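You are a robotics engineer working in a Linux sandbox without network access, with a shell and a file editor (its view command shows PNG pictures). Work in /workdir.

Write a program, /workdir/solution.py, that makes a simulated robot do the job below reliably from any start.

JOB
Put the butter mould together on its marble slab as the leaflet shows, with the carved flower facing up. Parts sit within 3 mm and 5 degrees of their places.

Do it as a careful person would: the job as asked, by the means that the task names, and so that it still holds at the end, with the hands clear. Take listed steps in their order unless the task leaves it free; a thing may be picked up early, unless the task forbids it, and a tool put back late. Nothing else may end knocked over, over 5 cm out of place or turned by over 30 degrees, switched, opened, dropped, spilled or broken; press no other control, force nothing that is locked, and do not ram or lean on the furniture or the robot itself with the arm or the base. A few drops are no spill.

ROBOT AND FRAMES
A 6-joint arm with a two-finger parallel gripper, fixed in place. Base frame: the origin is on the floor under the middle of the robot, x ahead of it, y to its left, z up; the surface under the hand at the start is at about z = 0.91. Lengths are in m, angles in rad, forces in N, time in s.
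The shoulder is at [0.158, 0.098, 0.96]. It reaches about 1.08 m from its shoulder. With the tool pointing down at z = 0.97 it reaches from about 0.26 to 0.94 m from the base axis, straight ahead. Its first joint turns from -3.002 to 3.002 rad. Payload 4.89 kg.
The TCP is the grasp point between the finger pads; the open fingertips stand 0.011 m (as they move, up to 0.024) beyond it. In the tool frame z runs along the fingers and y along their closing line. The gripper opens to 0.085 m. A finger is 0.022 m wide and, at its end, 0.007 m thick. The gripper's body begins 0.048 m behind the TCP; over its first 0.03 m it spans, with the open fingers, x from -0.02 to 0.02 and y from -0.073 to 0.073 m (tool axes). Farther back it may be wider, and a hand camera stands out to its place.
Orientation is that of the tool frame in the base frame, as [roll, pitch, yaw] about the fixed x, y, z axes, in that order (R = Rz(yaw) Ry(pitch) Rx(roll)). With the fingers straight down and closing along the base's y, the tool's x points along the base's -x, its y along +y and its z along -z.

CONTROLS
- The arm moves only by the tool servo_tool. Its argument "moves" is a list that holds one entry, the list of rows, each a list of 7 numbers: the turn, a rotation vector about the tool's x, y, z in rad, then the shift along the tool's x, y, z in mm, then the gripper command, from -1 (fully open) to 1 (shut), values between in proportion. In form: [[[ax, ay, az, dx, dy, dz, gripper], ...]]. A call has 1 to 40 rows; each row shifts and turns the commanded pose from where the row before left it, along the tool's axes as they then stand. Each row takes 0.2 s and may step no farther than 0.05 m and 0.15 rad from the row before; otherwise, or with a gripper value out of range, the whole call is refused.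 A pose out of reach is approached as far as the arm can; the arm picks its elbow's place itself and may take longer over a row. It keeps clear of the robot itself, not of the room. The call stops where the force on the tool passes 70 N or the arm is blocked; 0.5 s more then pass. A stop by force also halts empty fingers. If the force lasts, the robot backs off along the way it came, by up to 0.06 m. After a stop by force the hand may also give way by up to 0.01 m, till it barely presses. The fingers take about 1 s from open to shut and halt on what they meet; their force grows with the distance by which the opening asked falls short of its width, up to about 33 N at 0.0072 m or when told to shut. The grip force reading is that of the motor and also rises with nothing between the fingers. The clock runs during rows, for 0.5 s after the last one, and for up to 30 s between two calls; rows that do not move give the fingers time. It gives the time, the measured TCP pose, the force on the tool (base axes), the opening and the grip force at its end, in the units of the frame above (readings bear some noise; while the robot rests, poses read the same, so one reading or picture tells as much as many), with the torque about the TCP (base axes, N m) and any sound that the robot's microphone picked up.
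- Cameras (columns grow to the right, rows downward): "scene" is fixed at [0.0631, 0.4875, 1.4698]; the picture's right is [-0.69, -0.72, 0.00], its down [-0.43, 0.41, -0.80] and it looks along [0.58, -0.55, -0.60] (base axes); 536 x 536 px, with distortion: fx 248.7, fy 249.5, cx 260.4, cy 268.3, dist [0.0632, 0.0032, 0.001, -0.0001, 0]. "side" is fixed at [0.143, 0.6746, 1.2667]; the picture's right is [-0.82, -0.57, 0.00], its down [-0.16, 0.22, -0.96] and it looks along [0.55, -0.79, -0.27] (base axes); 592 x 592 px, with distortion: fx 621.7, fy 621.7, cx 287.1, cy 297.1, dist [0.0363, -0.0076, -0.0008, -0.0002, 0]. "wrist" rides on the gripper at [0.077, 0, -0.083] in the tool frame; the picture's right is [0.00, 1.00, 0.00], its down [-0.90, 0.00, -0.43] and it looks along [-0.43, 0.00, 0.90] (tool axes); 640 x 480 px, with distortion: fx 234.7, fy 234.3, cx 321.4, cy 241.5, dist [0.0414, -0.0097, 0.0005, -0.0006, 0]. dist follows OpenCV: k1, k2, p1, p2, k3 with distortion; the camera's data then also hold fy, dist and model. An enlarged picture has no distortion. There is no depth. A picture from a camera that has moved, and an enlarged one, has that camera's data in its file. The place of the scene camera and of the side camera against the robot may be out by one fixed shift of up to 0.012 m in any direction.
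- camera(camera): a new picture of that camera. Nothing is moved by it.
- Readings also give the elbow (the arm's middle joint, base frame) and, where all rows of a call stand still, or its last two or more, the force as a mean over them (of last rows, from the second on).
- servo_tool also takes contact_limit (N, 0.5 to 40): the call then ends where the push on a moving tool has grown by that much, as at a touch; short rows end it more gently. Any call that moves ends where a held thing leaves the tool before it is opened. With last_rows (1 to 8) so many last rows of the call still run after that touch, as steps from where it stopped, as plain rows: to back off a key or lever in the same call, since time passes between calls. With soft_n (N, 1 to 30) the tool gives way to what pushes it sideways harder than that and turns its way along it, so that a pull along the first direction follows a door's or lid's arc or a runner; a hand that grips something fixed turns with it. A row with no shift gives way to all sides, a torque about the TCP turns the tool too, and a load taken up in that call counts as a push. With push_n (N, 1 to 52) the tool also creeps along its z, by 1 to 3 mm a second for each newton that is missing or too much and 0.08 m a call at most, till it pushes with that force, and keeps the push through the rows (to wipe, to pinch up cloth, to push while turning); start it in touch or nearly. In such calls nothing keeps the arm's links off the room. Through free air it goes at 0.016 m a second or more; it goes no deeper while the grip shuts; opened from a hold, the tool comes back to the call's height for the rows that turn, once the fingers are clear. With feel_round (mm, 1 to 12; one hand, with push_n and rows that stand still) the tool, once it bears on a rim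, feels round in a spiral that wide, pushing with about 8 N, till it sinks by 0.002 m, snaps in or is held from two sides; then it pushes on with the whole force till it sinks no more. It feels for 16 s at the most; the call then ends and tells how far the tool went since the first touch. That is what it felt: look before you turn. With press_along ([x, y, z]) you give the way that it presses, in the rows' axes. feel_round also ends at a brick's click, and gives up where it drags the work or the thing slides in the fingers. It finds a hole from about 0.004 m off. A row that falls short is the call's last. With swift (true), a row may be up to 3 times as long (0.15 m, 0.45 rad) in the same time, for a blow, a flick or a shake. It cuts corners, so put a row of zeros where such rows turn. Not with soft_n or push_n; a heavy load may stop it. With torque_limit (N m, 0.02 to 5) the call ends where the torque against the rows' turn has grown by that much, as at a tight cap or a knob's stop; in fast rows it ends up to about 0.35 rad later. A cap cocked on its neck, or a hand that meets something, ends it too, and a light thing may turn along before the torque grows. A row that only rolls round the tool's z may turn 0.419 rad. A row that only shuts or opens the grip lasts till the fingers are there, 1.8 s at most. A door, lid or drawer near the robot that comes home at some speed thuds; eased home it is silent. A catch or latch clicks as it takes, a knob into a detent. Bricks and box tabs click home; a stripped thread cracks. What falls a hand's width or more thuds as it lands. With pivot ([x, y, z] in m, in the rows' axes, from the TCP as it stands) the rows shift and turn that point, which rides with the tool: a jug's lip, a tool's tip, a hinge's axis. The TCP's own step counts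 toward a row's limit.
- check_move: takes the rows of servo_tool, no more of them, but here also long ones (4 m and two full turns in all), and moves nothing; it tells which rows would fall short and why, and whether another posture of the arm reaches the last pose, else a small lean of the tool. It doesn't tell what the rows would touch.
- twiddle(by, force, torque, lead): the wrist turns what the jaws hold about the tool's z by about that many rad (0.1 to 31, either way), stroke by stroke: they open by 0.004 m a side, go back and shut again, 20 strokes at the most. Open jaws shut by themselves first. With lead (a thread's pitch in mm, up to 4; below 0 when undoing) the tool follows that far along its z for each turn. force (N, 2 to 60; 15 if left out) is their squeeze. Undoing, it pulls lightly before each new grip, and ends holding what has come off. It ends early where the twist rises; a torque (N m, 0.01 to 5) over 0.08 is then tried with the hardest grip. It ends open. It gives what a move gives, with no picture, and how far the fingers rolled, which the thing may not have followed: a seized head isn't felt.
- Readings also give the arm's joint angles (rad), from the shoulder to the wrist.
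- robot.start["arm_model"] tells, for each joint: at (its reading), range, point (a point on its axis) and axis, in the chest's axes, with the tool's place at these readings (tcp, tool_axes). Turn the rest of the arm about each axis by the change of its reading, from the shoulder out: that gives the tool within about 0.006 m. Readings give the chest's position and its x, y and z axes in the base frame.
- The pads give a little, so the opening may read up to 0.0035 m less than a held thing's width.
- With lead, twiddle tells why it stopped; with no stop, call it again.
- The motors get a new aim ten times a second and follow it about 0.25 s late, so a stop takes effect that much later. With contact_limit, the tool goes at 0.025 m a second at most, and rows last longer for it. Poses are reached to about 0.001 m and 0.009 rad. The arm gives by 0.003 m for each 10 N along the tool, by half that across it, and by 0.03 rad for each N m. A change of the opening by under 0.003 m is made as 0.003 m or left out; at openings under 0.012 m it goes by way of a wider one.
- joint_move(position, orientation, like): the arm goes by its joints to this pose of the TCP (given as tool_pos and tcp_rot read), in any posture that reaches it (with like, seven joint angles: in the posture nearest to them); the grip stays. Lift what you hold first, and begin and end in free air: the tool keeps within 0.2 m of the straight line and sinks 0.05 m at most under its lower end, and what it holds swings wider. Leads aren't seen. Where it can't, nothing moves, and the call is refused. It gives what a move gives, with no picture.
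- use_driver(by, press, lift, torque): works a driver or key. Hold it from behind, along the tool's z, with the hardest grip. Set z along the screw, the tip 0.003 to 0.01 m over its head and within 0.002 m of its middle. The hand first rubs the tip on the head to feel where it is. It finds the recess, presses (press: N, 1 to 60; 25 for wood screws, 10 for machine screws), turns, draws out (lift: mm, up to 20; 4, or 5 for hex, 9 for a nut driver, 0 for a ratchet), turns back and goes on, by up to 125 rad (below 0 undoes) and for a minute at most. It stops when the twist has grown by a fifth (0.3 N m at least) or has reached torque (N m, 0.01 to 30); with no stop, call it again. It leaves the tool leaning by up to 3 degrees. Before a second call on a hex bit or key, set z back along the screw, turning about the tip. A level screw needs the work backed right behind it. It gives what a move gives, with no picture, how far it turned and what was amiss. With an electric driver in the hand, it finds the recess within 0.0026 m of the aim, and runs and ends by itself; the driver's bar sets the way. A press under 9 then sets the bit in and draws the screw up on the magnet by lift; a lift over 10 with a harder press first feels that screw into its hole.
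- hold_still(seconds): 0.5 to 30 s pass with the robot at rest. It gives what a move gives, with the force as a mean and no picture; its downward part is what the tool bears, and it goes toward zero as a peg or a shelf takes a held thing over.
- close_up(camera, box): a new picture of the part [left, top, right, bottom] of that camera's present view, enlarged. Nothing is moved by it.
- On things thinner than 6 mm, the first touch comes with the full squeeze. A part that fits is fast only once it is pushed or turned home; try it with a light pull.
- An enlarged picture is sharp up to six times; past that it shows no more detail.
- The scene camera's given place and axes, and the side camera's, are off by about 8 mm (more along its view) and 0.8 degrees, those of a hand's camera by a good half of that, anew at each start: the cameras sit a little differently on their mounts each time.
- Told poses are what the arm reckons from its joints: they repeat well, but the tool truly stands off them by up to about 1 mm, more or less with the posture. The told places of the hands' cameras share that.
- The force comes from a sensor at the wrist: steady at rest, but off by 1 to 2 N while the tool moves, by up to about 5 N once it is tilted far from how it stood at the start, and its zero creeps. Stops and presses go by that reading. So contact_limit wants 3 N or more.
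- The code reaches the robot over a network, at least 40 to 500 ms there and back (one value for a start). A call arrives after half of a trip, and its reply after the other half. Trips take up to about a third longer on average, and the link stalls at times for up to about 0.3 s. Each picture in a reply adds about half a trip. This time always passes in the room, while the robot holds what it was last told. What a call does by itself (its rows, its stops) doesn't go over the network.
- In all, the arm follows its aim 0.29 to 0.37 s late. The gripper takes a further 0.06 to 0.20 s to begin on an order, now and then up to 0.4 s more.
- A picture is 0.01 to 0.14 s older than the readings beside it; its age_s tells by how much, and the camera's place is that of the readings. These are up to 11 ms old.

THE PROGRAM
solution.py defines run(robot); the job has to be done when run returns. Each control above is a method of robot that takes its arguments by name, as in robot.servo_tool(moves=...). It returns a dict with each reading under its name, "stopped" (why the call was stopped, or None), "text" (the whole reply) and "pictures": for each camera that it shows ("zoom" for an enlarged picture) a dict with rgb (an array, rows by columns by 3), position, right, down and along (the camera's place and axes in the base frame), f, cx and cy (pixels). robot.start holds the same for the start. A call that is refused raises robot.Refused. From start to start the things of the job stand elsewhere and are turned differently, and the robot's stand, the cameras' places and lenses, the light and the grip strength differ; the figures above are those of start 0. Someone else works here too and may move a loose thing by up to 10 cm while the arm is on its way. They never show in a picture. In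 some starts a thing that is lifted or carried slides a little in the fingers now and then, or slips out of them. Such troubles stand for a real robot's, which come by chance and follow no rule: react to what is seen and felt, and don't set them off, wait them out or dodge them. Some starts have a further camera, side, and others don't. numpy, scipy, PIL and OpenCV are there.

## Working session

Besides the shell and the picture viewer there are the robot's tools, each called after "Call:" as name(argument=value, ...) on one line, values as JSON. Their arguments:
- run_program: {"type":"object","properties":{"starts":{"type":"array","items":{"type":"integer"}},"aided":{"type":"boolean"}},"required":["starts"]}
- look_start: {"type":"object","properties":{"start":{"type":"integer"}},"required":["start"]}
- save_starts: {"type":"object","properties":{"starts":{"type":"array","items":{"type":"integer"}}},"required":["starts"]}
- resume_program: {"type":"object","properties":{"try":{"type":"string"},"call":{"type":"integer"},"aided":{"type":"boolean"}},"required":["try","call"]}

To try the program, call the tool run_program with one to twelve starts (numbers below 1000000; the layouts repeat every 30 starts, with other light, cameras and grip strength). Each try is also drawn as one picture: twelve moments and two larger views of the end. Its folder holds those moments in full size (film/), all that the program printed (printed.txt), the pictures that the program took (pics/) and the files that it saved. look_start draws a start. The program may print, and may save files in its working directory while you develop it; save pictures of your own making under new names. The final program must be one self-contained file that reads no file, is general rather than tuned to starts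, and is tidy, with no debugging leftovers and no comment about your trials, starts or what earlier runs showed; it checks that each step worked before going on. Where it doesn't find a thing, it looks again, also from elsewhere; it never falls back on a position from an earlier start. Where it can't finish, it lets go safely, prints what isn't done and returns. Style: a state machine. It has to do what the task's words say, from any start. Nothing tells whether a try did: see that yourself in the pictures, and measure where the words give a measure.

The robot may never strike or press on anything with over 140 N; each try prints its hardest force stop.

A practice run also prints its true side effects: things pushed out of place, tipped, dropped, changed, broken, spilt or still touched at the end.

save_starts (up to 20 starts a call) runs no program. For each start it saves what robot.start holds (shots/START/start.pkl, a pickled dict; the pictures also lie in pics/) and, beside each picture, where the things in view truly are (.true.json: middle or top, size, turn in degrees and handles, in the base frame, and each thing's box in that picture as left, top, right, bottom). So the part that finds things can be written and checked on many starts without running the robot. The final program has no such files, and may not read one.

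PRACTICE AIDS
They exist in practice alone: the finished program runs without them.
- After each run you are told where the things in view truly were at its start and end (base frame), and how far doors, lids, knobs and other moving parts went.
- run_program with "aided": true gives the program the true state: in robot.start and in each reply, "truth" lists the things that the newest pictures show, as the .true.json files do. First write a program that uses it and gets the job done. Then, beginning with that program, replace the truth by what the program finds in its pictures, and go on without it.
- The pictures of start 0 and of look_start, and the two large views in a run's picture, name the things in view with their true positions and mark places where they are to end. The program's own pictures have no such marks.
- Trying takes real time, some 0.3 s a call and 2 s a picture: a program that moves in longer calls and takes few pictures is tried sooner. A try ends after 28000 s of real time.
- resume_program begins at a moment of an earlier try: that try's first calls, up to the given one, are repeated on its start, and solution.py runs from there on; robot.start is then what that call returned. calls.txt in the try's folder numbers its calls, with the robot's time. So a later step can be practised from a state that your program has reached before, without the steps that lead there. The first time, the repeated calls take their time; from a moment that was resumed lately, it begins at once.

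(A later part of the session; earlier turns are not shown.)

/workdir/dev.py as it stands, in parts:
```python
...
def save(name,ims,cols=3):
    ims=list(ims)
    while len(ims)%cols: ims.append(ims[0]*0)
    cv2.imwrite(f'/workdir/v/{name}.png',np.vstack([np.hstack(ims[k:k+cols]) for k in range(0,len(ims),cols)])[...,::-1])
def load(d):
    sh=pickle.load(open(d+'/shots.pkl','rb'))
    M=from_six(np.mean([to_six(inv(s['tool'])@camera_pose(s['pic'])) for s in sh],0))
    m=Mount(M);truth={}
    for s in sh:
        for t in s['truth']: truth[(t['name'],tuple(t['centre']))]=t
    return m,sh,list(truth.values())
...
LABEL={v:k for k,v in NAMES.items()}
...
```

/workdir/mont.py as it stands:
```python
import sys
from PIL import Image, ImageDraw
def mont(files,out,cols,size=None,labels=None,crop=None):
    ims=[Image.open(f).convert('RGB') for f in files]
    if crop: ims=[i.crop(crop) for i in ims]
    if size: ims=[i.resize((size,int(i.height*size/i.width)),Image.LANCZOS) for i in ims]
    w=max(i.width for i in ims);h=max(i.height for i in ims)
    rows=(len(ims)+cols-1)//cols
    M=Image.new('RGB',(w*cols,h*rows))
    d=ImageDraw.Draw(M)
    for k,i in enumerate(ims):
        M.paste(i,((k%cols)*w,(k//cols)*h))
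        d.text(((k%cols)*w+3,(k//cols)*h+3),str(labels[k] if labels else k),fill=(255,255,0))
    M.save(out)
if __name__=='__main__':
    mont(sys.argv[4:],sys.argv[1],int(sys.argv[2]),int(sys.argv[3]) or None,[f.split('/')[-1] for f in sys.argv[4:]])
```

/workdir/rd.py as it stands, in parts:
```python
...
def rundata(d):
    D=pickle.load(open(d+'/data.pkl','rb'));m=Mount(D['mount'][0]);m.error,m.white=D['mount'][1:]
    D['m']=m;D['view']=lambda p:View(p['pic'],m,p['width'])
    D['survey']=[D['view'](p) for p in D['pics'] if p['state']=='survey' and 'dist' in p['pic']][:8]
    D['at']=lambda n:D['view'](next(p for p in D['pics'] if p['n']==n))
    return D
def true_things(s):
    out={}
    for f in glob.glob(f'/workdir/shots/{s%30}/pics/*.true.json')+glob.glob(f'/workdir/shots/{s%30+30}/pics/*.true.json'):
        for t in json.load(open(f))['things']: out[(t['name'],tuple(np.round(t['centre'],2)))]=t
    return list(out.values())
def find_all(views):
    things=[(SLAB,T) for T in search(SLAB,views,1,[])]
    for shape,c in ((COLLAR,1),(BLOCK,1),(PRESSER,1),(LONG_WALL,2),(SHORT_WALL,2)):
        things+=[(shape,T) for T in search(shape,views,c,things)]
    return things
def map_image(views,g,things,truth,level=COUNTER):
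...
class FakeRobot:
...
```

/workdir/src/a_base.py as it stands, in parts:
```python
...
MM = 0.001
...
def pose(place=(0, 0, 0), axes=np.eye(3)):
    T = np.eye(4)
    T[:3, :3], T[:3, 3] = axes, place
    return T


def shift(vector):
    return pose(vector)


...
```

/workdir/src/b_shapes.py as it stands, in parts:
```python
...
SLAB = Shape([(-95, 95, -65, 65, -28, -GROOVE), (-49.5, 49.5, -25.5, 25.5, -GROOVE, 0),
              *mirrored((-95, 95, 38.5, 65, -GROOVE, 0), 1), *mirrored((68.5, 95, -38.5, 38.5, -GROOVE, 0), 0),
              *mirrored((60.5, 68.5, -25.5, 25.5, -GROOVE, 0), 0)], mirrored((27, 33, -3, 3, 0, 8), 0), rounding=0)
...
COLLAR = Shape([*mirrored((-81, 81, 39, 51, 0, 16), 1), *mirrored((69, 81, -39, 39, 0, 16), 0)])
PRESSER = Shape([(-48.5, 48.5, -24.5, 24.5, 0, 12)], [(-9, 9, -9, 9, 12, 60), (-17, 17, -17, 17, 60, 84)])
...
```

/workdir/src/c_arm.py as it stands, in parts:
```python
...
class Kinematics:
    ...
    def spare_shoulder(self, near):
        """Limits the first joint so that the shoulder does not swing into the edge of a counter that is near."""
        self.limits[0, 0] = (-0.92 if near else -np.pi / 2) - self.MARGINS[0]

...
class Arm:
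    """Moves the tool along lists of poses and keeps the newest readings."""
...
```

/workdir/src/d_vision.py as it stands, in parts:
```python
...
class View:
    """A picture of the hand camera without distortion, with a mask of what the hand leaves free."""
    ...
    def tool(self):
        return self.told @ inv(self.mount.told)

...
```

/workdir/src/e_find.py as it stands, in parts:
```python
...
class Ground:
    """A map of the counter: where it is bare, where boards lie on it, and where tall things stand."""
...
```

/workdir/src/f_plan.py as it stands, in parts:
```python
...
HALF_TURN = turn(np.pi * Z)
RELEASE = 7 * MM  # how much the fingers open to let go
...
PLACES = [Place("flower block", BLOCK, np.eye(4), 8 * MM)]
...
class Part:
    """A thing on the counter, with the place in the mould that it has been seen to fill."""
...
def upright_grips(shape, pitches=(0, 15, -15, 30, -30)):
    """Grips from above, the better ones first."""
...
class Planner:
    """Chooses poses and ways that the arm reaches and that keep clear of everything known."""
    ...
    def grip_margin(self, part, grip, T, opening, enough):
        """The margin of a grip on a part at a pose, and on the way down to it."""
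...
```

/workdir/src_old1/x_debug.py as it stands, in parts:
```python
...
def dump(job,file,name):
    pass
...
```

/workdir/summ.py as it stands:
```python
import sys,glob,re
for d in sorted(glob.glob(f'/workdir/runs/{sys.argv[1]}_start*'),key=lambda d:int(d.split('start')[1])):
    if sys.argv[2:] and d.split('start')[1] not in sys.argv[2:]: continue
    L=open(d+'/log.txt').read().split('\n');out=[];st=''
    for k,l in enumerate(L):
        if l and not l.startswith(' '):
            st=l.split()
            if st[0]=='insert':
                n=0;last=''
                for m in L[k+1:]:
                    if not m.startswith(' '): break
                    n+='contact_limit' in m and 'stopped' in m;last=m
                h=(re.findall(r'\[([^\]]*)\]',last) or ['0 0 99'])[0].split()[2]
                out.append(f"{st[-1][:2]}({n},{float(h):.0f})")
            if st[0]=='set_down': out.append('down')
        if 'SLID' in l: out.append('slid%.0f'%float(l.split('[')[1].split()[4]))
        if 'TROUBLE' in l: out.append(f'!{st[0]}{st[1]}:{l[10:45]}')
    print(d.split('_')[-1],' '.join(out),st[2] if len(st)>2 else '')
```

```bash
cd /workdir && cat > s6.py <<'E'
from rd import *
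D=rundata('runs/015_start6');m=D['m']
d='runs/017_start6/pics/'
def pic(n):
    p=json.load(open(d+n+'.json'));p['rgb']=cv2.imread(d+n+'.png')[...,::-1];return p
V=[View(pic(n+'_wrist'),m,0.085) for n in '005 008 010 013 016 018 021 023'.split()]
if __name__=='__main__':
    things=find_all(V)
    g=Ground(V,things)
    pickle.dump(([(LABEL[s],T) for s,T in things],g.__dict__),open('s6.pkl','wb'))
    print([(LABEL[s],T[:3,3]) for s,T in things], g.leaflet[:3,3])
    save('a',[map_image(V,g,things,true_things(6))],1)
    save('b',[cv2.resize(np.clip(v.rgb,0,255).astype(np.uint8),None,fx=.7,fy=.7) for v in V],3)
E
python3 s6.py; ls v | head -3
```

```text
[('marble slab', array([ 0.6 , -0.38,  0.93])), ('mould collar', array([0.61, 0.02, 0.91])), ('carved flower block', array([0.54, 0.2 , 0.92])), ('butter presser', array([0.62, 0.22, 0.92])), ('long mould wall', array([ 0.77, -0.17,  0.91])), ('long mould wall', array([ 0.62, -0.2 ,  0.91])), ('short mould wall', array([ 0.9 , -0.04,  0.92])), ('short mould wall', array([ 0.9 , -0.1 ,  0.92]))] [ 1.03 -0.14  0.91]
a.png
b.png
f0.png
```

View /workdir/v/a.png

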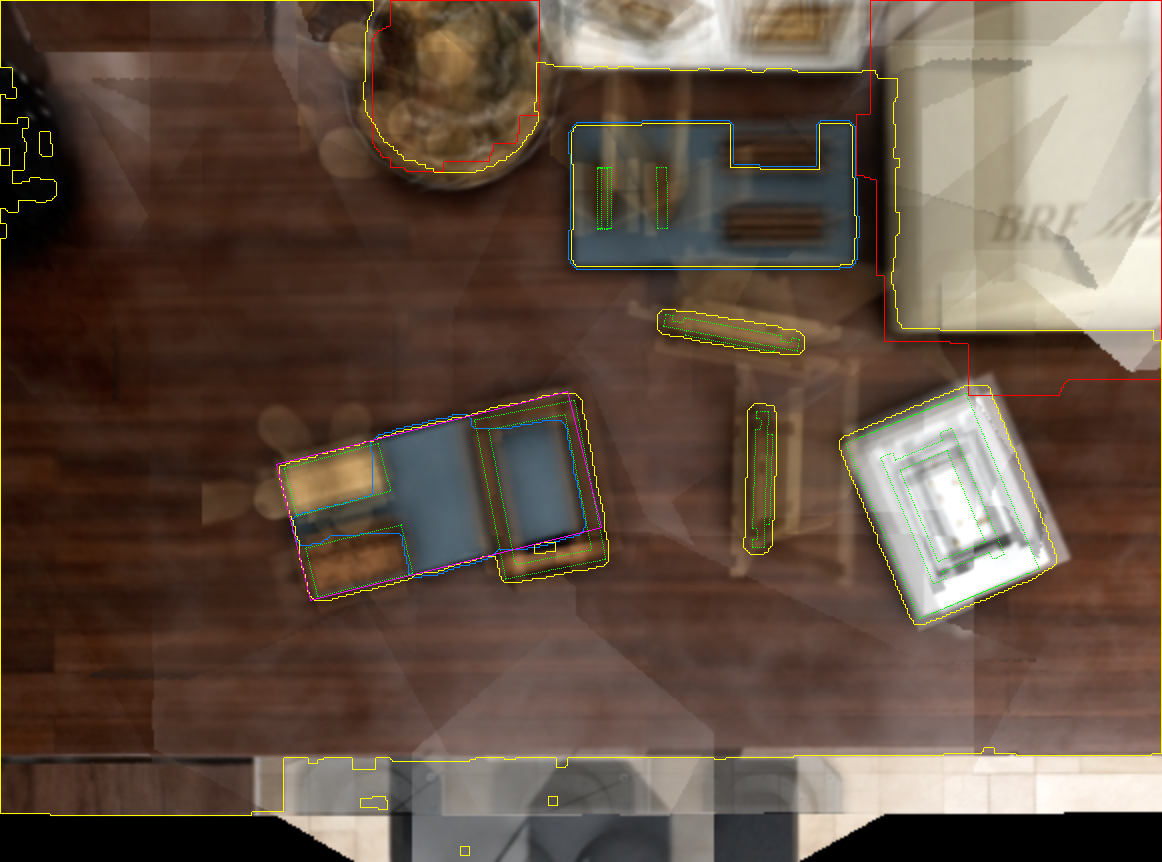

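```bash
cd /workdir && cat > s6b.py <<'E'
from s6 import *
th,gd=pickle.load(open('s6.pkl','rb'))
arm=Arm(FakeRobot(D['start']));arm.kinematics.spare_shoulder(False);pl=Planner(arm)
g=Ground.__new__(Ground);g.__dict__.update(gd);pl.ground=g
slab=Part(SLAB,th[0][1]);slab.pose[2,3]=.938
pl.things=[slab]+[Part(p.shape,slab.pose@p.pose) for p in PLACES[:5]]+[Part(COLLAR,th[1][1]),Part(PRESSER,th[3][1])]
part=pl.things[6];place=PLACES[5]
for grip in upright_grips(COLLAR):
    if grip.opening<.025: continue
    for T in (np.eye(4),HALF_TURN):
        goal=slab.pose@shift(place.drop*Z)@place.pose@T
        print(grip.tool[:3,3]/MM,'%.2f %.2f'%(pl.grip_margin(part,grip,part.pose,grip.opening,-9),pl.grip_margin(part,grip,goal,grip.width+RELEASE,-9)),why(pl,goal@grip.tool,grip.width+RELEASE,part))
E
python3 s6b.py
```

```text
[ 0.  45.  32.5] 1.19 0.50 q6 1.95 links tall 96 hand tall 86 floor 84 things [56, 38, 2, 49, 39, 39, 30]
[ 0.  45.  32.5] 1.19 0.50 q6 -1.24 links tall 44 hand tall 36 floor 84 things [56, 38, 49, 2, 39, 39, 30]
[ -0.  -45.   32.5] 1.19 0.50 q6 -1.24 links tall 44 hand tall 36 floor 84 things [56, 38, 49, 2, 39, 39, 30]
[ -0.  -45.   32.5] 1.19 0.50 q6 1.95 links tall 96 hand tall 86 floor 84 things [56, 38, 2, 49, 39, 39, 30]
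[  0.  -45.   32.5] 1.19 0.50 q6 1.90 links tall 44 hand tall 8 floor 84 things [56, 38, 49, 2, 39, 39, 30]
[  0.  -45.   32.5] 1.19 0.50 q6 -1.19 links tall 96 hand tall 86 floor 84 things [56, 38, 2, 49, 39, 39, 30]
[ 0.  45.  32.5] 1.19 0.50 q6 -1.19 links tall 96 hand tall 86 floor 84 things [56, 38, 2, 49, 39, 39, 30]
[ 0.  45.  32.5] 1.19 0.50 q6 1.90 links tall 44 hand tall 8 floor 84 things [56, 38, 49, 2, 39, 39, 30]
[ 6.34 45.   34.51] 1.19 0.50 q6 2.06 links tall 74 hand tall 56 floor 84 things [56, 38, 2, 48, 39, 40, 30]
[ 6.34 45.   34.51] 1.19 0.50 q6 -1.33 links tall 83 hand tall 64 floor 84 things [56, 38, 48, 2, 40, 39, 30]
[ -6.34 -45.    34.51] 1.19 0.50 q6 -1.33 links tall 83 hand tall 64 floor 84 things [56, 38, 48, 2, 40, 39, 30]
[ -6.34 -45.    34.51] 1.19 0.50 q6 2.06 links tall 74 hand tall 56 floor 84 things [56, 38, 2, 48, 39, 40, 30]
[  6.34 -45.    34.51] 1.19 0.40 q6 2.01 links tall 7 hand tall 6 floor 84 things [56, 38, 48, 2, 39, 40, 30]
[  6.34 -45.    34.51] 1.19 0.50 q6 -1.29 links tall 127 hand tall 106 floor 84 things [56, 38, 2, 48, 40, 39, 30]
[-6.34 45.   34.51] 1.19 0.50 q6 -1.29 links tall 127 hand tall 106 floor 84 things [56, 38, 2, 48, 40, 39, 30]
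[-6.34 45.   34.51] 1.19 0.40 q6 2.01 links tall 7 hand tall 6 floor 84 things [56, 38, 48, 2, 39, 40, 30]
[-6.34 45.   34.51] 1.19 0.50 q6 1.85 links tall 127 hand tall 100 floor 84 things [56, 38, 2, 48, 40, 39, 30]
[-6.34 45.   34.51] 1.19 0.33 q6 -1.14 links tall 5 hand tall 6 floor 84 things [56, 38, 48, 2, 39, 40, 30]
[  6.34 -45.    34.51] 1.19 0.33 q6 -1.14 links tall 5 hand tall 6 floor 84 things [56, 38, 48, 2, 39, 40, 30]
[  6.34 -45.    34.51] 1.19 0.50 q6 1.85 links tall 127 hand tall 100 floor 84 things [56, 38, 2, 48, 40, 39, 30]
[ -6.34 -45.    34.51] 1.19 0.50 q6 1.81 links tall 83 hand tall 26 floor 84 things [56, 38, 48, 2, 40, 39, 30]
[ -6.34 -45.    34.51] 1.19 0.50 q6 -1.08 links tall 74 hand tall 66 floor 84 things [56, 38, 2, 48, 39, 40, 30]
[ 6.34 45.   34.51] 1.19 0.50 q6 -1.08 links tall 74 hand tall 66 floor 84 things [56, 38, 2, 48, 39, 40, 30]
[ 6.34 45.   34.51] 1.19 0.50 q6 1.81 links tall 83 hand tall 26 floor 84 things [56, 38, 48, 2, 40, 39, 30]
[12.25 45.   34.72] 1.19 0.50 q6 2.20 links tall 47 hand tall 43 floor 84 things [56, 38, 2, 45, 36, 43, 30]
[12.25 45.   34.72] 1.19 0.50 q6 -1.42 links tall 120 hand tall 78 floor 84 things [56, 38, 45, 2, 43, 36, 30]
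[-12.25 -45.    34.72] 1.19 0.50 q6 -1.42 links tall 120 hand tall 78 floor 84 things [56, 38, 45, 2, 43, 36, 30]
[-12.25 -45.    34.72] 1.19 0.50 q6 2.20 links tall 47 hand tall 43 floor 84 things [56, 38, 2, 45, 36, 43, 30]
[ 12.25 -45.    34.72] 1.19 -1.71 q6 2.13 links tall -26 hand tall 0 floor 84 things [56, 38, 45, 2, 36, 43, 30]
[ 12.25 -45.    34.72] 1.19 0.50 q6 -1.39 links tall 157 hand tall 123 floor 84 things [56, 38, 2, 45, 43, 36, 30]
[-12.25  45.    34.72] 1.19 0.50 q6 -1.39 links tall 157 hand tall 123 floor 84 things [56, 38, 2, 45, 43, 36, 30]
[-12.25  45.    34.72] 1.19 -1.71 q6 2.13 links tall -26 hand tall 0 floor 84 things [56, 38, 45, 2, 36, 43, 30]
[-12.25  45.    34.72] 1.19 0.50 q6 1.75 links tall 157 hand tall 115 floor 84 things [56, 38, 2, 45, 43, 36, 30]
[-12.25  45.    34.72] 1.19 -1.71 q6 -1.01 links tall -26 hand tall 0 floor 84 things [56, 38, 45, 2, 36, 43, 30]
[ 12.25 -45.    34.72] 1.19 -1.71 q6 -1.01 links tall -26 hand tall 0 floor 84 things [56, 38, 45, 2, 36, 43, 30]
[ 12.25 -45.    34.72] 1.19 0.50 q6 1.75 links tall 157 hand tall 115 floor 84 things [56, 38, 2, 45, 43, 36, 30]
[-12.25 -45.    34.72] 1.19 0.50 q6 1.72 links tall 120 hand tall 60 floor 84 things [56, 38, 45, 2, 43, 36, 30]
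[-12.25 -45.    34.72] 1.19 0.50 q6 -0.94 links tall 47 hand tall 45 floor 84 things [56, 38, 2, 45, 36, 43, 30]
[12.25 45.   34.72] 1.19 0.50 q6 -0.94 links tall 47 hand tall 45 floor 84 things [56, 38, 2, 45, 36, 43, 30]
[12.25 45.   34.72] 1.19 0.50 q6 1.72 links tall 120 hand tall 60 floor 84 things [56, 38, 45, 2, 43, 36, 30]
```

```bash
cd /workdir && grep -B4 "result" runs/017_start6/log.txt | grep -E "result|^check" | head -12; echo; grep -h -A5 "^check.*LONG" runs/01[457]_start*/log.txt | grep result
```

```text
check #47 t144 BLOCK
   result [-0.49  0.04  0.15 -0.01  0.   -0.15] True
check #77 t211 LONG_WALL
   result [-0.06 -0.79  1.09 -0.89  0.18  0.09] True
check #103 t272 LONG_WALL
   result [ 0.23  0.35  1.01 -0.19 -0.2  -0.12] True
check #130 t345 SHORT_WALL
   result [ 0.51 -0.51 -0.06 -0.09 -0.11 -0.24] True
check #156 t417 SHORT_WALL
   result [-0.22  0.85  0.45  0.25 -0.01  0.12] True

   result [-0.13  0.93 -0.17  0.68 -0.04 -0.06] True
   result [ 0.05  1.3  -0.21  0.8  -0.   -0.02] True
   result [ 0.21  0.85  0.07  0.24 -0.17 -0.02] True
   result [-0.14  1.04 -0.01  0.85 -0.1   0.13] True
   result [-0.03  0.85  0.01  0.79  0.06  0.31] True
   result [ 0.4   0.17  0.8  -0.02 -0.05 -0.04] True
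   result [-1.14  1.2  -0.03  0.95  0.11  0.21] True
   result [ 0.19  0.52 -0.04  0.99 -0.06  0.1 ] True
   result [-0.19  1.08  0.21  0.81  0.03 -0.42] True
   result [ 0.43  0.64  0.99  0.12  0.07 -0.06] True
   result [ 0.52  1.94  0.18  1.53 -0.37 -0.2 ] True
   result [ 0.47  1.5   0.11  1.15 -0.05 -0.18] True
   result [-0.31 -0.1   1.65 -0.17 -0.22 -0.1 ] True
   result [-0.21  0.12  0.31  0.4   0.11  0.15] True
   result [-0.21  0.73  0.    0.49 -0.13  0.11] True
   result [ 0.13  0.02  1.24  0.08 -0.17 -0.1 ] True
   result [0.02 0.36 0.68 0.2  0.35 0.09] True
   result [-0.19  0.38  1.35  0.47  0.04  0.11] True
   result [ 0.26  0.78  0.33  0.03 -0.08 -0.04] True
   result [ 0.71  0.57 -0.21  0.44 -0.16 -0.15] True
   result [ 0.87  1.65  0.41  1.44 -0.22 -0.13] True
   result [-0.09  0.36  0.47  0.65 -0.18 -0.08] True
   result [-0.3   0.83  0.29  0.34 -0.11 -0.14] True
   result [ 0.39  0.32  0.05  0.25 -0.12 -0.1 ] True
   result [-0.36  1.23  0.47  1.15 -0.14 -0.12] True
   result [ 0.5   0.31  0.37  0.43 -0.33 -0.19] True
   result [ 0.37  0.99 -0.4   0.28 -0.12 -0.05] True
   result [-0.18 -0.07  1.04 -0.23 -0.24 -0.11] True
   result [ 0.46 -0.61 -0.01 -0.85 -0.08 -0.12] True
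   result [-0.06 -0.79  1.09 -0.89  0.18  0.09] True
   result [ 0.23  0.35  1.01 -0.19 -0.2  -0.12] True
   result [ 0.24 -0.87  0.57 -0.59 -0.12 -0.01] True
   result [ 0.78  0.64  0.05  0.96  0.03 -0.02] True
   result [-0.44  0.06 -0.16  0.62  0.01 -0.1 ] True
   result [-0.59  0.67  0.96  0.26 -0.08 -0.04] True
```

```bash
cd /workdir && python3 summ.py 017 8 | fold -w 200; grep -n "" runs/017_start8/log.txt | sed -n '/^[0-9]*:inspect.*SHORT/,$p' | cut -c1-190 | head -130
```

```text
start8 slid-2 BL(0,1) LO(1,1) slid4 LO(4,0) !take#109:the part has slipped out of the fin !take#138:the part has slipped out of the fin !take#166:the fingers did not close on the pa !take#193:the fing
ers did not close on the pa !take#221:the fingers did not close on the pa SH(1,-0) !take#271:the fingers did not close on the pa !take#298:the fingers did not close on the pa down SH(1,-1) CO(0,10) !t
ake#395:the fingers did not close on the pa PR(1,1) t1142
90:inspect #105 t262 SHORT_WALL
91:    identify 0.67 [-30.43   1.24  31.09   2.77  89.15  -2.27]
92:    identify 0.67 [ 0.  0. -0.  0.  0.  0.]
93:   pose [798.48 -44.63 951.56] [0. 0. 1.] tilt 0.0
94:plan #109 t271 SHORT_WALL
95:   grip [   0.     0.    68.5    0.    -0.  -180. ] 26 -> short wall
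96:take #109 t271 SHORT_WALL
97:    #110 t280 39  [  0.52   0.59 -79.74   0.09  -0.11  -0.05] F [ 0.5 -0.4 -0.5] M [ 0.06  0.07 -0.01] w26.4 
98:    fit #111 SHORT_WALL 0.89 [ 0.42 -1.46  0.01 -0.02  0.01 -0.02]
99:    #112 t285 21 {'contact_limit': 5} [-0.08  0.68 -0.03  0.11 -0.11  0.05] F [-0.2  0.1  0. ] M [-0.04 -0.03 -0.01] w26.4 
100:    #113 t287 5  [-0.08  0.68  0.07 -0.35  0.12 -0.47] F [-0.  -0.4  0. ] M [ 0.03  0.05 -0.02] w10.1 
101:    #114 t289 5   F [-0.2  0.1 -0.9] M [-0.02 -0.03 -0.01] w10.1 
102:    #115 t291 5   F [-0.2 -0.7  0.1] M [ 0.1  -0.01 -0.01] w0.0 stopped in row 5: the held thing left the tool; the commande
103:  TROUBLE the part has slipped out of the fingers
104:recover #115 t291 SHORT_WALL
105:    #116 t293 3   F [-0.1 -0.6  0.2] M [ 0.1  -0.02 -0.01] w25.9 
106:survey #116 t293 SHORT_WALL
107:   found [('SLAB', [499.0, -180.0, 927.0], [0.0, 0.0, 1.0]), ('COLLAR', [459.0, 130.0, 927.0], [0.0, 0.0, 1.0]), ('PRESSER', [526.0, 281.0, 962.0], [0.0, 0.0, 1.0]), ('SHORT_WALL', [799.
108:choose #134 t329 
109:inspect #134 t329 SHORT_WALL
110:    identify 0.71 [-1.74 -4.83  0.74 -5.05  1.18 -0.75]
111:    identify 0.71 [ 0.  0. -0. -0. -0.  0.]
112:   pose [800.17 -43.35 952.44] [0. 0. 1.] tilt 0.0
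113:plan #138 t346 SHORT_WALL
114:   grip [   0.     0.    68.5    0.    -0.  -180. ] 26 -> short wall
115:take #138 t346 SHORT_WALL
116:    #139 t355 39  [  0.21   0.53 -80.27   0.21   0.17   0.19] F [-0.1 -0.2 -0.1] M [0.02 0.01 0.01] w26.4 
117:    fit #140 SHORT_WALL 0.89 [ 0.98 -1.26 -0.01 -0.05  0.01 -0.01]
118:    #141 t360 21 {'contact_limit': 5} [-0.42  0.21 -0.38  0.08 -0.16  0.18] F [-0.1 -0.7 -0.2] M [ 0.1   0.   -0.01] w26.4 
119:    #142 t363 5  [-0.42  0.21 -0.28  0.07 -0.21 -0.28] F [-0.1 -0.6  0. ] M [ 0.06 -0.03  0.01] w10.1 
120:    #143 t364 5   F [-0.5  0.  -0.5] M [-0.01 -0.06  0.  ] w10.1 
121:    #144 t366 5   F [-0.3 -0.3 -0.6] M [ 0.05 -0.03 -0.03] w0.0 stopped in row 5: the held thing left the tool; the commande
122:  TROUBLE the part has slipped out of the fingers
123:recover #144 t366 SHORT_WALL
124:    #145 t368 3   F [-0.3 -0.2 -0.5] M [ 0.04 -0.05 -0.01] w25.9 
125:survey #145 t368 SHORT_WALL
126:   found [('SLAB', [499.0, -180.0, 927.0], [0.0, 0.0, 1.0]), ('COLLAR', [460.0, 129.0, 928.0], [0.0, 0.0, 1.0]), ('PRESSER', [526.0, 281.0, 962.0], [0.0, 0.0, 1.0]), ('SHORT_WALL', [802.
127:choose #161 t399 
128:inspect #161 t399 SHORT_WALL
129:    identify 0.96 [-0.29  0.15 -0.   -0.    0.21 -0.  ]
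130:   pose [799.01 -72.62 936.23] [-0. -1. -0.] tilt 0.0
131:plan #166 t427 SHORT_WALL
132:   grip [   5.5   -20.61   33.     -0.   -127.28  127.28] 84 -> [ 680.    193.    915.     -0.   -127.28  127.28]
133:take #166 t427 SHORT_WALL
134:    #167 t436 33  [  0.21  -0.34 -79.97  -0.09   0.11  -0.26] F [-0.5 -0.3 -0.3] M [ 0.03 -0.08 -0.01] w85.2 
135:    fit #168 SHORT_WALL 0.93 [-0.81  0.07 -1.3  -0.    0.05 -0.02]
136:    #169 t441 21 {'contact_limit': 5} [ 0.1  -0.63  0.16 -0.09  0.21  0.21] F [-0.8 -0.5  0.3] M [ 0.07 -0.11  0.02] w85.2 
137:    #170 t444 5  [-0.23 -0.09 -6.44 -0.09  0.1  -0.02] F [-1.  -0.3  8.4] M [ 0.07 -0.06 -0.01] w0.0 stopped in row 1: the held thing left the tool; the commande
138:  TROUBLE the fingers did not close on the part as planned
139:recover #170 t444 SHORT_WALL
140:    #171 t446 3   F [-0.6 -0.5  0.2] M [ 0.08 -0.11  0.  ] w84.5 
141:survey #171 t446 SHORT_WALL
142:   found [('SLAB', [499.0, -180.0, 927.0], [0.0, 0.0, 1.0]), ('COLLAR', [460.0, 129.0, 928.0], [0.0, 0.0, 1.0]), ('PRESSER', [526.0, 281.0, 962.0], [0.0, 0.0, 1.0]), ('SHORT_WALL', [803.
143:choose #189 t481 
144:inspect #189 t481 SHORT_WALL
145:    identify 0.79 [-1.05 -0.69  0.68 -0.   -0.18 -0.  ]
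146:    identify 0.79 [ 0.  0.  0.  0. -0.  0.]
147:   pose [804.64 -55.38 935.95] [-0. -1. -0.] tilt 0.0
148:plan #193 t500 SHORT_WALL
149:   grip [  0.   -21.88  41.    69.28 -69.28  69.28] 79 -> [ 680.    193.    915.     -0.   -127.28  127.28]
150:take #193 t500 SHORT_WALL
151:    #194 t505 17  [ -0.76   1.22 -80.47   0.03   0.    -0.04] F [0.1 0.4 0. ] M [-0.06  0.   -0.02] w79.7 
152:    fit #195 SHORT_WALL 0.93 [ 0.75 -0.12 -1.23  0.02  0.   -0.01]
153:    #196 t510 21 {'contact_limit': 5} [-1.89  0.66  0.07 -0.03  0.02  0.07] F [-0.2 -0.3  0. ] M [ 0.03 -0.03 -0.03] w79.7 
154:    #197 t517 5  [-1.88  0.86 -6.83 -0.33  0.14 -0.04] F [-1.6  0.4 11.9] M [ 0.05 -0.02 -0.03] w0.0 
155:  TROUBLE the fingers did not close on the part as planned
156:recover #197 t517 SHORT_WALL
157:    #198 t520 3   F [-0.1  0.4  0.1] M [-0.04  0.02 -0.04] w78.7 
158:survey #198 t520 SHORT_WALL
159:   found [('SLAB', [499.0, -180.0, 927.0], [0.0, 0.0, 1.0]), ('COLLAR', [459.0, 130.0, 928.0], [0.0, 0.0, 1.0]), ('PRESSER', [526.0, 281.0, 962.0], [0.0, 0.0, 1.0]), ('SHORT_WALL', [837.
160:choose #217 t563 
161:inspect #217 t563 SHORT_WALL
162:    identify 0.76 [-0.56 -1.2   0.91 -0.36 -0.03 -0.9 ]
163:    identify 0.75 [ 0.01 -0.01  0.   -0.02 -0.   -0.01]
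164:   pose [837.82 -57.6  931.1 ] [-0. -1. -0.] tilt 14.6
165:plan #221 t581 SHORT_WALL
166:   grip [   5.5   -20.61   33.     -0.   -127.28  127.28] 84 -> [ 680.    193.    915.     -0.   -127.28  127.28]
167:take #221 t581 SHORT_WALL
168:    #222 t590 39  [ 19.71   0.05 -77.09  -0.21  -0.12   0.09] F [ 0.4  0.1 -0.4] M [-0.02  0.08  0.01] w84.7 
169:    fit #223 SHORT_WALL 0.93 [ 0.44  0.08 -1.18 -0.01  0.02 -0.04]
170:    #224 t596 21 {'contact_limit': 5} [ 0.25 -0.37 -0.07 -0.05  0.24  0.18] F [ 0.  -0.2 -0.1] M [ 0.02 -0.02 -0.02] w84.7 
171:    #225 t598 5  [ 0.49 -1.03 -8.69 -0.29 -0.33 -0.04] F [ 0.6 -1.1  5.3] M [ 0.09  0.19 -0.03] w19.7 stopped in row 1: the held thing left the tool; the commande
172:  TROUBLE the fingers did not close on the part as planned
173:recover #225 t598 SHORT_WALL
174:    #226 t600 3   F [0.  0.  0.4] M [-0.02 -0.05 -0.03] w84.0 
175:survey #226 t600 SHORT_WALL
176:   found [('SLAB', [499.0, -180.0, 927.0], [0.0, 0.0, 1.0]), ('COLLAR', [460.0, 129.0, 928.0], [0.0, 0.0, 1.0]), ('PRESSER', [526.0, 281.0, 961.0], [0.0, 0.0, 1.0]), ('SHORT_WALL', [840.
177:choose #242 t633 
178:inspect #242 t633 SHORT_WALL
179:    identify 0.68 [ 0.66  3.49 -0.01  3.9  -0.24  0.12]
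180:    identify 0.68 [ 0.    0.14 -0.    0.13 -0.    0.01]
181:   pose [803.13  18.63 952.  ] [0. 0. 1.] tilt 3.4
182:plan #246 t650 SHORT_WALL
183:   grip [ -6.34   0.    70.51  -0.   -15.    -0.  ] 26 -> short wall
184:take #246 t650 SHORT_WALL
185:    #247 t659 39  [-19.71  -4.74 -77.55  -0.03   0.23   0.22] F [-0.6 -0.4 -0.3] M [ 0.06 -0.06  0.01] w26.4 
186:    fit #248 SHORT_WALL 0.92 [-0.6   1.44  0.1   0.03  0.   -0.03]
187:    #249 t664 21 {'contact_limit': 5} [-0.42 -0.07 -0.02 -0.11  0.15 -0.2 ] F [-0.6 -0.8 -0.2] M [ 0.08 -0.05  0.03] w26.4 
188:    #250 t666 5  [-0.43 -0.27 -0.01 -0.05  0.21 -0.21] F [-0.6 -0.9  0.1] M [-0.01 -0.02 -0.01] w10.1 
189:    #251 t668 5   F [-0.1 -0.1 -0.4] M [ 0.    0.03 -0.02] w10.1 
190:    #252 t670 5   F [-0.3 -0.7 -0.8] M [ 0.08 -0.04  0.03] w10.1 
191:carry #252 t670 SHORT_WALL
192:    fit #254 SHORT_WALL 0.89 [ 0.45  0.12  0.23 -0.   -0.04 -0.13]
193:    fit #255 SLAB 0.96 [-1.16  1.83 -0.    0.19  0.02  0.05]
194:    fit #257 SHORT_WALL 0.88 [-0.01 -0.06  0.05 -0.02 -0.02 -0.04]
195:    fit #258 SLAB 0.95 [ 0.05 -0.    0.2   0.12  0.07  0.  ]
196:insert #258 t679 SHORT_WALL
197:    #259 t689 40 {'contact_limit': 4} [ 0.6   0.45 28.9  -0.23  0.3   0.17] F [-1.   0.2  0.4] M [-0.05 -0.12 -0.01] w10.1 
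198:    #260 t695 28 {'contact_limit': 4} [ 1.18 -0.08 -0.09 -0.35  0.19  0.14] F [-1.6 -0.7  1.4] M [ 0.04 -0.19  0.02] w10.1 stopped in row 26: the force on the tool changed by as much 
199:release #260 t695 SHORT_WALL
200:check #263 t700 SHORT_WALL
201:    fit #267 SLAB 0.78 [-0.48 -0.13 -0.02 -0.03  0.01 -0.04]
202:    fit #267 SHORT_WALL 0.87 [ 0.04  0.47 -0.09 -0.31 -0.04  0.07]
203:   result [ 0.04  0.47 -0.09 -0.31 -0.04  0.07] True
204:choose #267 t706 
205:inspect #267 t706 SHORT_WALL
206:    identify 0.81 [-0.76  0.15 -0.55  0.06 -0.2   0.38]
207:    identify 0.82 [ 0.01  0.02  0.    0.02 -0.01  0.03]
208:   pose [839.14 -22.84 931.71] [-0. -1. -0.] tilt 14.4
209:plan #271 t714 SHORT_WALL
210:   grip [  5.5  -20.61  33.    90.     0.     0.  ] 75 -> [680. 147. 915. -90.   0.   0.]
211:take #271 t714 SHORT_WALL
212:    #272 t723 39  [ 33.58  -0.62 -72.63  -0.27  -0.03   0.08] F [-0.2 -0.7  0.6] M [ 0.1  -0.04 -0.05] w74.9 
213:    fit #273 SHORT_WALL 0.93 [ 1.32 -0.17  1.    0.   -0.01  0.07]
214:    #274 t728 22 {'contact_limit': 5} [-0.6   0.13 -0.96 -0.27 -0.1   0.09] F [ 0.6 -0.4  0. ] M [ 0.07  0.07 -0.01] w74.9 
215:    #275 t730 5  [-0.57 -0.85 -7.77 -0.55 -0.21 -0.36] F [ 0.9 -0.4  4.4] M [ 0.   -0.01 -0.03] w22.8 stopped in row 1: the held thing left the tool; the commande
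216:  TROUBLE the fingers did not close on the part as planned
217:recover #275 t730 SHORT_WALL
218:    #276 t733 3   F [ 0.1 -0.3  0.8] M [ 0.06  0.01 -0.02] w74.9 
219:survey #276 t733 SHORT_WALL
```

```bash
cd /workdir && sed -n 219,290p runs/017_start8/log.txt | cut -c1-190 | grep -v "^    #.* 5   F"; ls runs/017_start8/*.jpg | sed -n 20,50p | xargs -n1 basename | tr '\n' ' '
```

```text
survey #276 t733 SHORT_WALL
   found [('SLAB', [497.0, -179.0, 928.0], [0.0, 0.0, 1.0]), ('COLLAR', [460.0, 129.0, 928.0], [0.0, 0.0, 1.0]), ('PRESSER', [526.0, 281.0, 962.0], [0.0, 0.0, 1.0]), ('SHORT_WALL', [842.0, 1
choose #294 t769 
inspect #294 t769 SHORT_WALL
    identify 0.75 [-0.57 -0.99  0.95  0.11  0.11 -0.71]
    identify 0.71 [ 0.02 -0.02  0.   -0.01  0.03  0.16]
   pose [842.87  17.02 931.73] [-0. -1. -0.] tilt 14.7
plan #298 t786 SHORT_WALL
   grip [  0.   -21.88  41.    69.28  69.28 -69.28] 70 -> [ 680.    193.    915.     -0.   -127.28  127.28]
take #298 t786 SHORT_WALL
    #299 t797 40  [ -21.06  283.1  -191.49    4.36   -8.72  129.42] F [-0.2 -0.2 -0.7] M [ 0.05 -0.01 -0.03] w70.1 
    #300 t806 40  [  1.51  34.7  -73.5    0.14   0.01   0.01] F [ 1.2 -0.4  0.6] M [ 0.07  0.14 -0.02] w70.1 
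    #301 t807 1  [  1.72  34.83 -73.67   0.25  -0.1   -0.02] F [ 1.  -0.4  0.4] M [ 0.07  0.14 -0.02] w70.1 
    fit #302 SHORT_WALL 0.93 [ 0.97  0.45 -0.98  0.04  0.    0.03]
    #303 t812 22 {'contact_limit': 5} [ 0.42 -0.23 -0.73  0.22 -0.14 -0.02] F [1.1 0.  0.5] M [0.02 0.12 0.  ] w70.1 
    #304 t815 5  [ 0.61  0.28 -3.91  0.05  0.03  0.02] F [2.3 0.  7.2] M [-0.04  0.21 -0.01] w0.0 
  TROUBLE the fingers did not close on the part as planned
recover #304 t815 SHORT_WALL
    #305 t818 3   F [ 1.7 -0.   1.5] M [0.01 0.16 0.01] w70.3 
survey #305 t818 SHORT_WALL
   found [('SLAB', [497.0, -179.0, 928.0], [0.0, 0.0, 1.0]), ('COLLAR', [460.0, 130.0, 928.0], [0.0, 0.0, 1.0]), ('PRESSER', [526.0, 281.0, 962.0], [0.0, 0.0, 1.0]), ('SHORT_WALL', [809.0, 2
choose #323 t853 
inspect #323 t853 SHORT_WALL
    identify 0.70 [-0.44 -1.35  0.9   0.    0.17 -0.  ]
    identify 0.70 [ 0. -0.  0.  0. -0.  0.]
   pose [809.66  19.65 936.19] [-0. -1. -0.] tilt 0.0
plan #327 t869 SHORT_WALL
   grip [  0.   -20.46  51.83  42.89 -42.89  82.39] 79 -> [680. 160. 910.   0.   0. 180.]
take #327 t869 SHORT_WALL
    #328 t876 23  [ 46.55   0.98 -65.61  -0.16  -0.11  -0.06] F [ 1.2 -0.4  0.7] M [-0.02  0.15  0.08] w79.2 
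    fit #329 SHORT_WALL 0.93 [ 0.88  0.1  -0.79  0.   -0.01  0.  ]
    #330 t881 21 {'contact_limit': 5} [-0.4   0.71 -1.3  -0.17 -0.11 -0.05] F [ 0.3 -0.2  0.1] M [0.02 0.04 0.01] w79.2 
    #331 t883 5  [-0.3   0.51 -1.48 -0.   -0.11 -0.29] F [ 1.  -0.2  0.8] M [-0.03  0.15  0.07] w60.7 
set_down #333 t887 SHORT_WALL
    #334 t895 36  [ 0.2  -0.34 40.17 -0.1  -0.12  0.01] F [-1.1 -1.3 -0.7] M [ 0.1  -0.13 -0.15] w60.7 
    fit #335 SHORT_WALL 0.90 [-0.01  0.36 -0.56  0.01 -0.02  0.01]
    #336 t897 5  [ 0.19 -0.08 15.32 -0.09 -0.14  0.02] F [-1.4 -1.5 -0.1] M [ 0.05 -0.16 -0.19] w60.7 
    #337 t902 23 {'contact_limit': 3} [-0.24  0.17  0.04 -0.04  0.09  0.07] F [-1.6 -1.6  0.1] M [ 0.1  -0.18 -0.22] w60.7 stopped in row 18: the force on the tool changed by as much 
release #337 t902 SHORT_WALL
inspect #340 t907 SHORT_WALL
    identify 0.93 [-0.48  0.45 -1.89  0.04 -0.09 -0.74]
   pose [680.73 159.38 941.14] [0. 0. 1.] tilt 0.0
plan #344 t914 SHORT_WALL
   grip [   0.     0.    68.5    0.    -0.  -180. ] 26 -> short wall
take #344 t914 SHORT_WALL
    #345 t923 39  [ -0.07   0.02 -79.96  -0.02  -0.29   0.06] F [ 0.3 -0.4  0.2] M [0.07 0.03 0.  ] w25.9 
    fit #346 SHORT_WALL 0.88 [-0.29 -1.12  0.05 -0.03  0.01  0.07]
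    #347 t928 21 {'contact_limit': 5} [ 0.21 -1.37 -1.21  0.01 -0.28  0.13] F [ 0.6  0.1 -0.1] M [-0.02  0.11  0.01] w25.9 
    #348 t931 5  [ 0.31 -1.37 -1.21  0.01 -0.28  0.13] F [ 0.2  0.  -0. ] M [-0.03  0.05  0.  ] w10.1 
carry #350 t934 SHORT_WALL
    fit #352 SHORT_WALL 0.85 [ 0.27 -0.46  0.   -0.25  0.01 -0.16]
    fit #353 SLAB 0.96 [ 1.28 -1.18 -0.12 -0.12  0.    0.  ]
    fit #355 SHORT_WALL 0.87 [ 0.1  -0.1   0.02 -0.12  0.02 -0.11]
    fit #356 SLAB 0.97 [ 0.08  0.01  0.08 -0.11 -0.03  0.02]
insert #356 t942 SHORT_WALL
    #357 t946 40 {'contact_limit': 4} [-0.31  0.04 62.73 -0.27  0.   -0.52] F [-0.3 -0.3 -0.1] M [ 0.05 -0.05 -0.02] w10.1 stopped in row 15: the force on the tool changed by as much 
    #358 t947 3  [-0.3   0.41 65.63 -0.27  0.   -0.52] F [-0.2 -0.3 -0.3] M [ 0.05 -0.02 -0.01] w10.1 
    #359 t956 40 {'contact_limit': 4} [-0.63  0.37 17.93 -0.27  0.   -0.52] F [-0.1 -0.   0. ] M [ 0.02 -0.03 -0.01] w10.1 
    #360 t960 17 {'contact_limit': 4} [-0.45  0.06 -1.17 -0.27  0.   -0.52] F [ 0.3 -0.6 -0.3] M [ 0.07  0.03 -0.02] w10.1 
release #360 t960 SHORT_WALL
check #363 t966 SHORT_WALL
    fit #367 SLAB 0.74 [ 0.55 -0.22 -0.24  0.   -0.24 -0.01]
    fit #367 SHORT_WALL 0.87 [ 0.37 -0.14 -0.11 -0.42 -0.12 -0.31]
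   result [ 0.37 -0.14 -0.11 -0.42 -0.12 -0.31] True
choose #367 t972 
inspect #367 t972 COLLAR
    identify 0.85 [-0.96  0.06  0.02  0.    0.   -0.43]
    identify 0.86 [ 0. -0. -0.  0. -0.  0.]
fit_088_SLAB.jpg fit_090_LONG_WALL.jpg fit_091_SLAB.jpg fit_105_LONG_WALL.jpg fit_105_SLAB.jpg fit_109_SHORT_WALL.jpg fit_111_SHORT_WALL.jpg fit_138_SHORT_WALL.jpg fit_140_SHORT_WALL.jpg fit_166_SHORT_WALL.jpg fit_168_SHORT_WALL.jpg fit_193_SHORT_WALL.jpg fit_195_SHORT_WALL.jpg fit_221_SHORT_WALL.jpg fit_223_SHORT_WALL.jpg fit_246_SHORT_WALL.jpg fit_248_SHORT_WALL.jpg fit_254_SHORT_WALL.jpg fit_255_SLAB.jpg fit_257_SHORT_WALL.jpg fit_258_SLAB.jpg fit_267_SHORT_WALL.jpg fit_267_SLAB.jpg fit_271_SHORT_WALL.jpg fit_273_SHORT_WALL.jpg fit_298_SHORT_WALL.jpg fit_302_SHORT_WALL.jpg fit_327_SHORT_WALL.jpg fit_329_SHORT_WALL.jpg fit_335_SHORT_WALL.jpg fit_344_SHORT_WALL.jpg 
```

```bash
cd /workdir && python3 mont.py v/a.png 3 500 runs/017_start8/fit_{168,195,223,273}_SHORT_WALL.jpg runs/017_start8/fit_111_SHORT_WALL.jpg runs/017_start8/fit_140_SHORT_WALL.jpg
```

```text
(no output)
```

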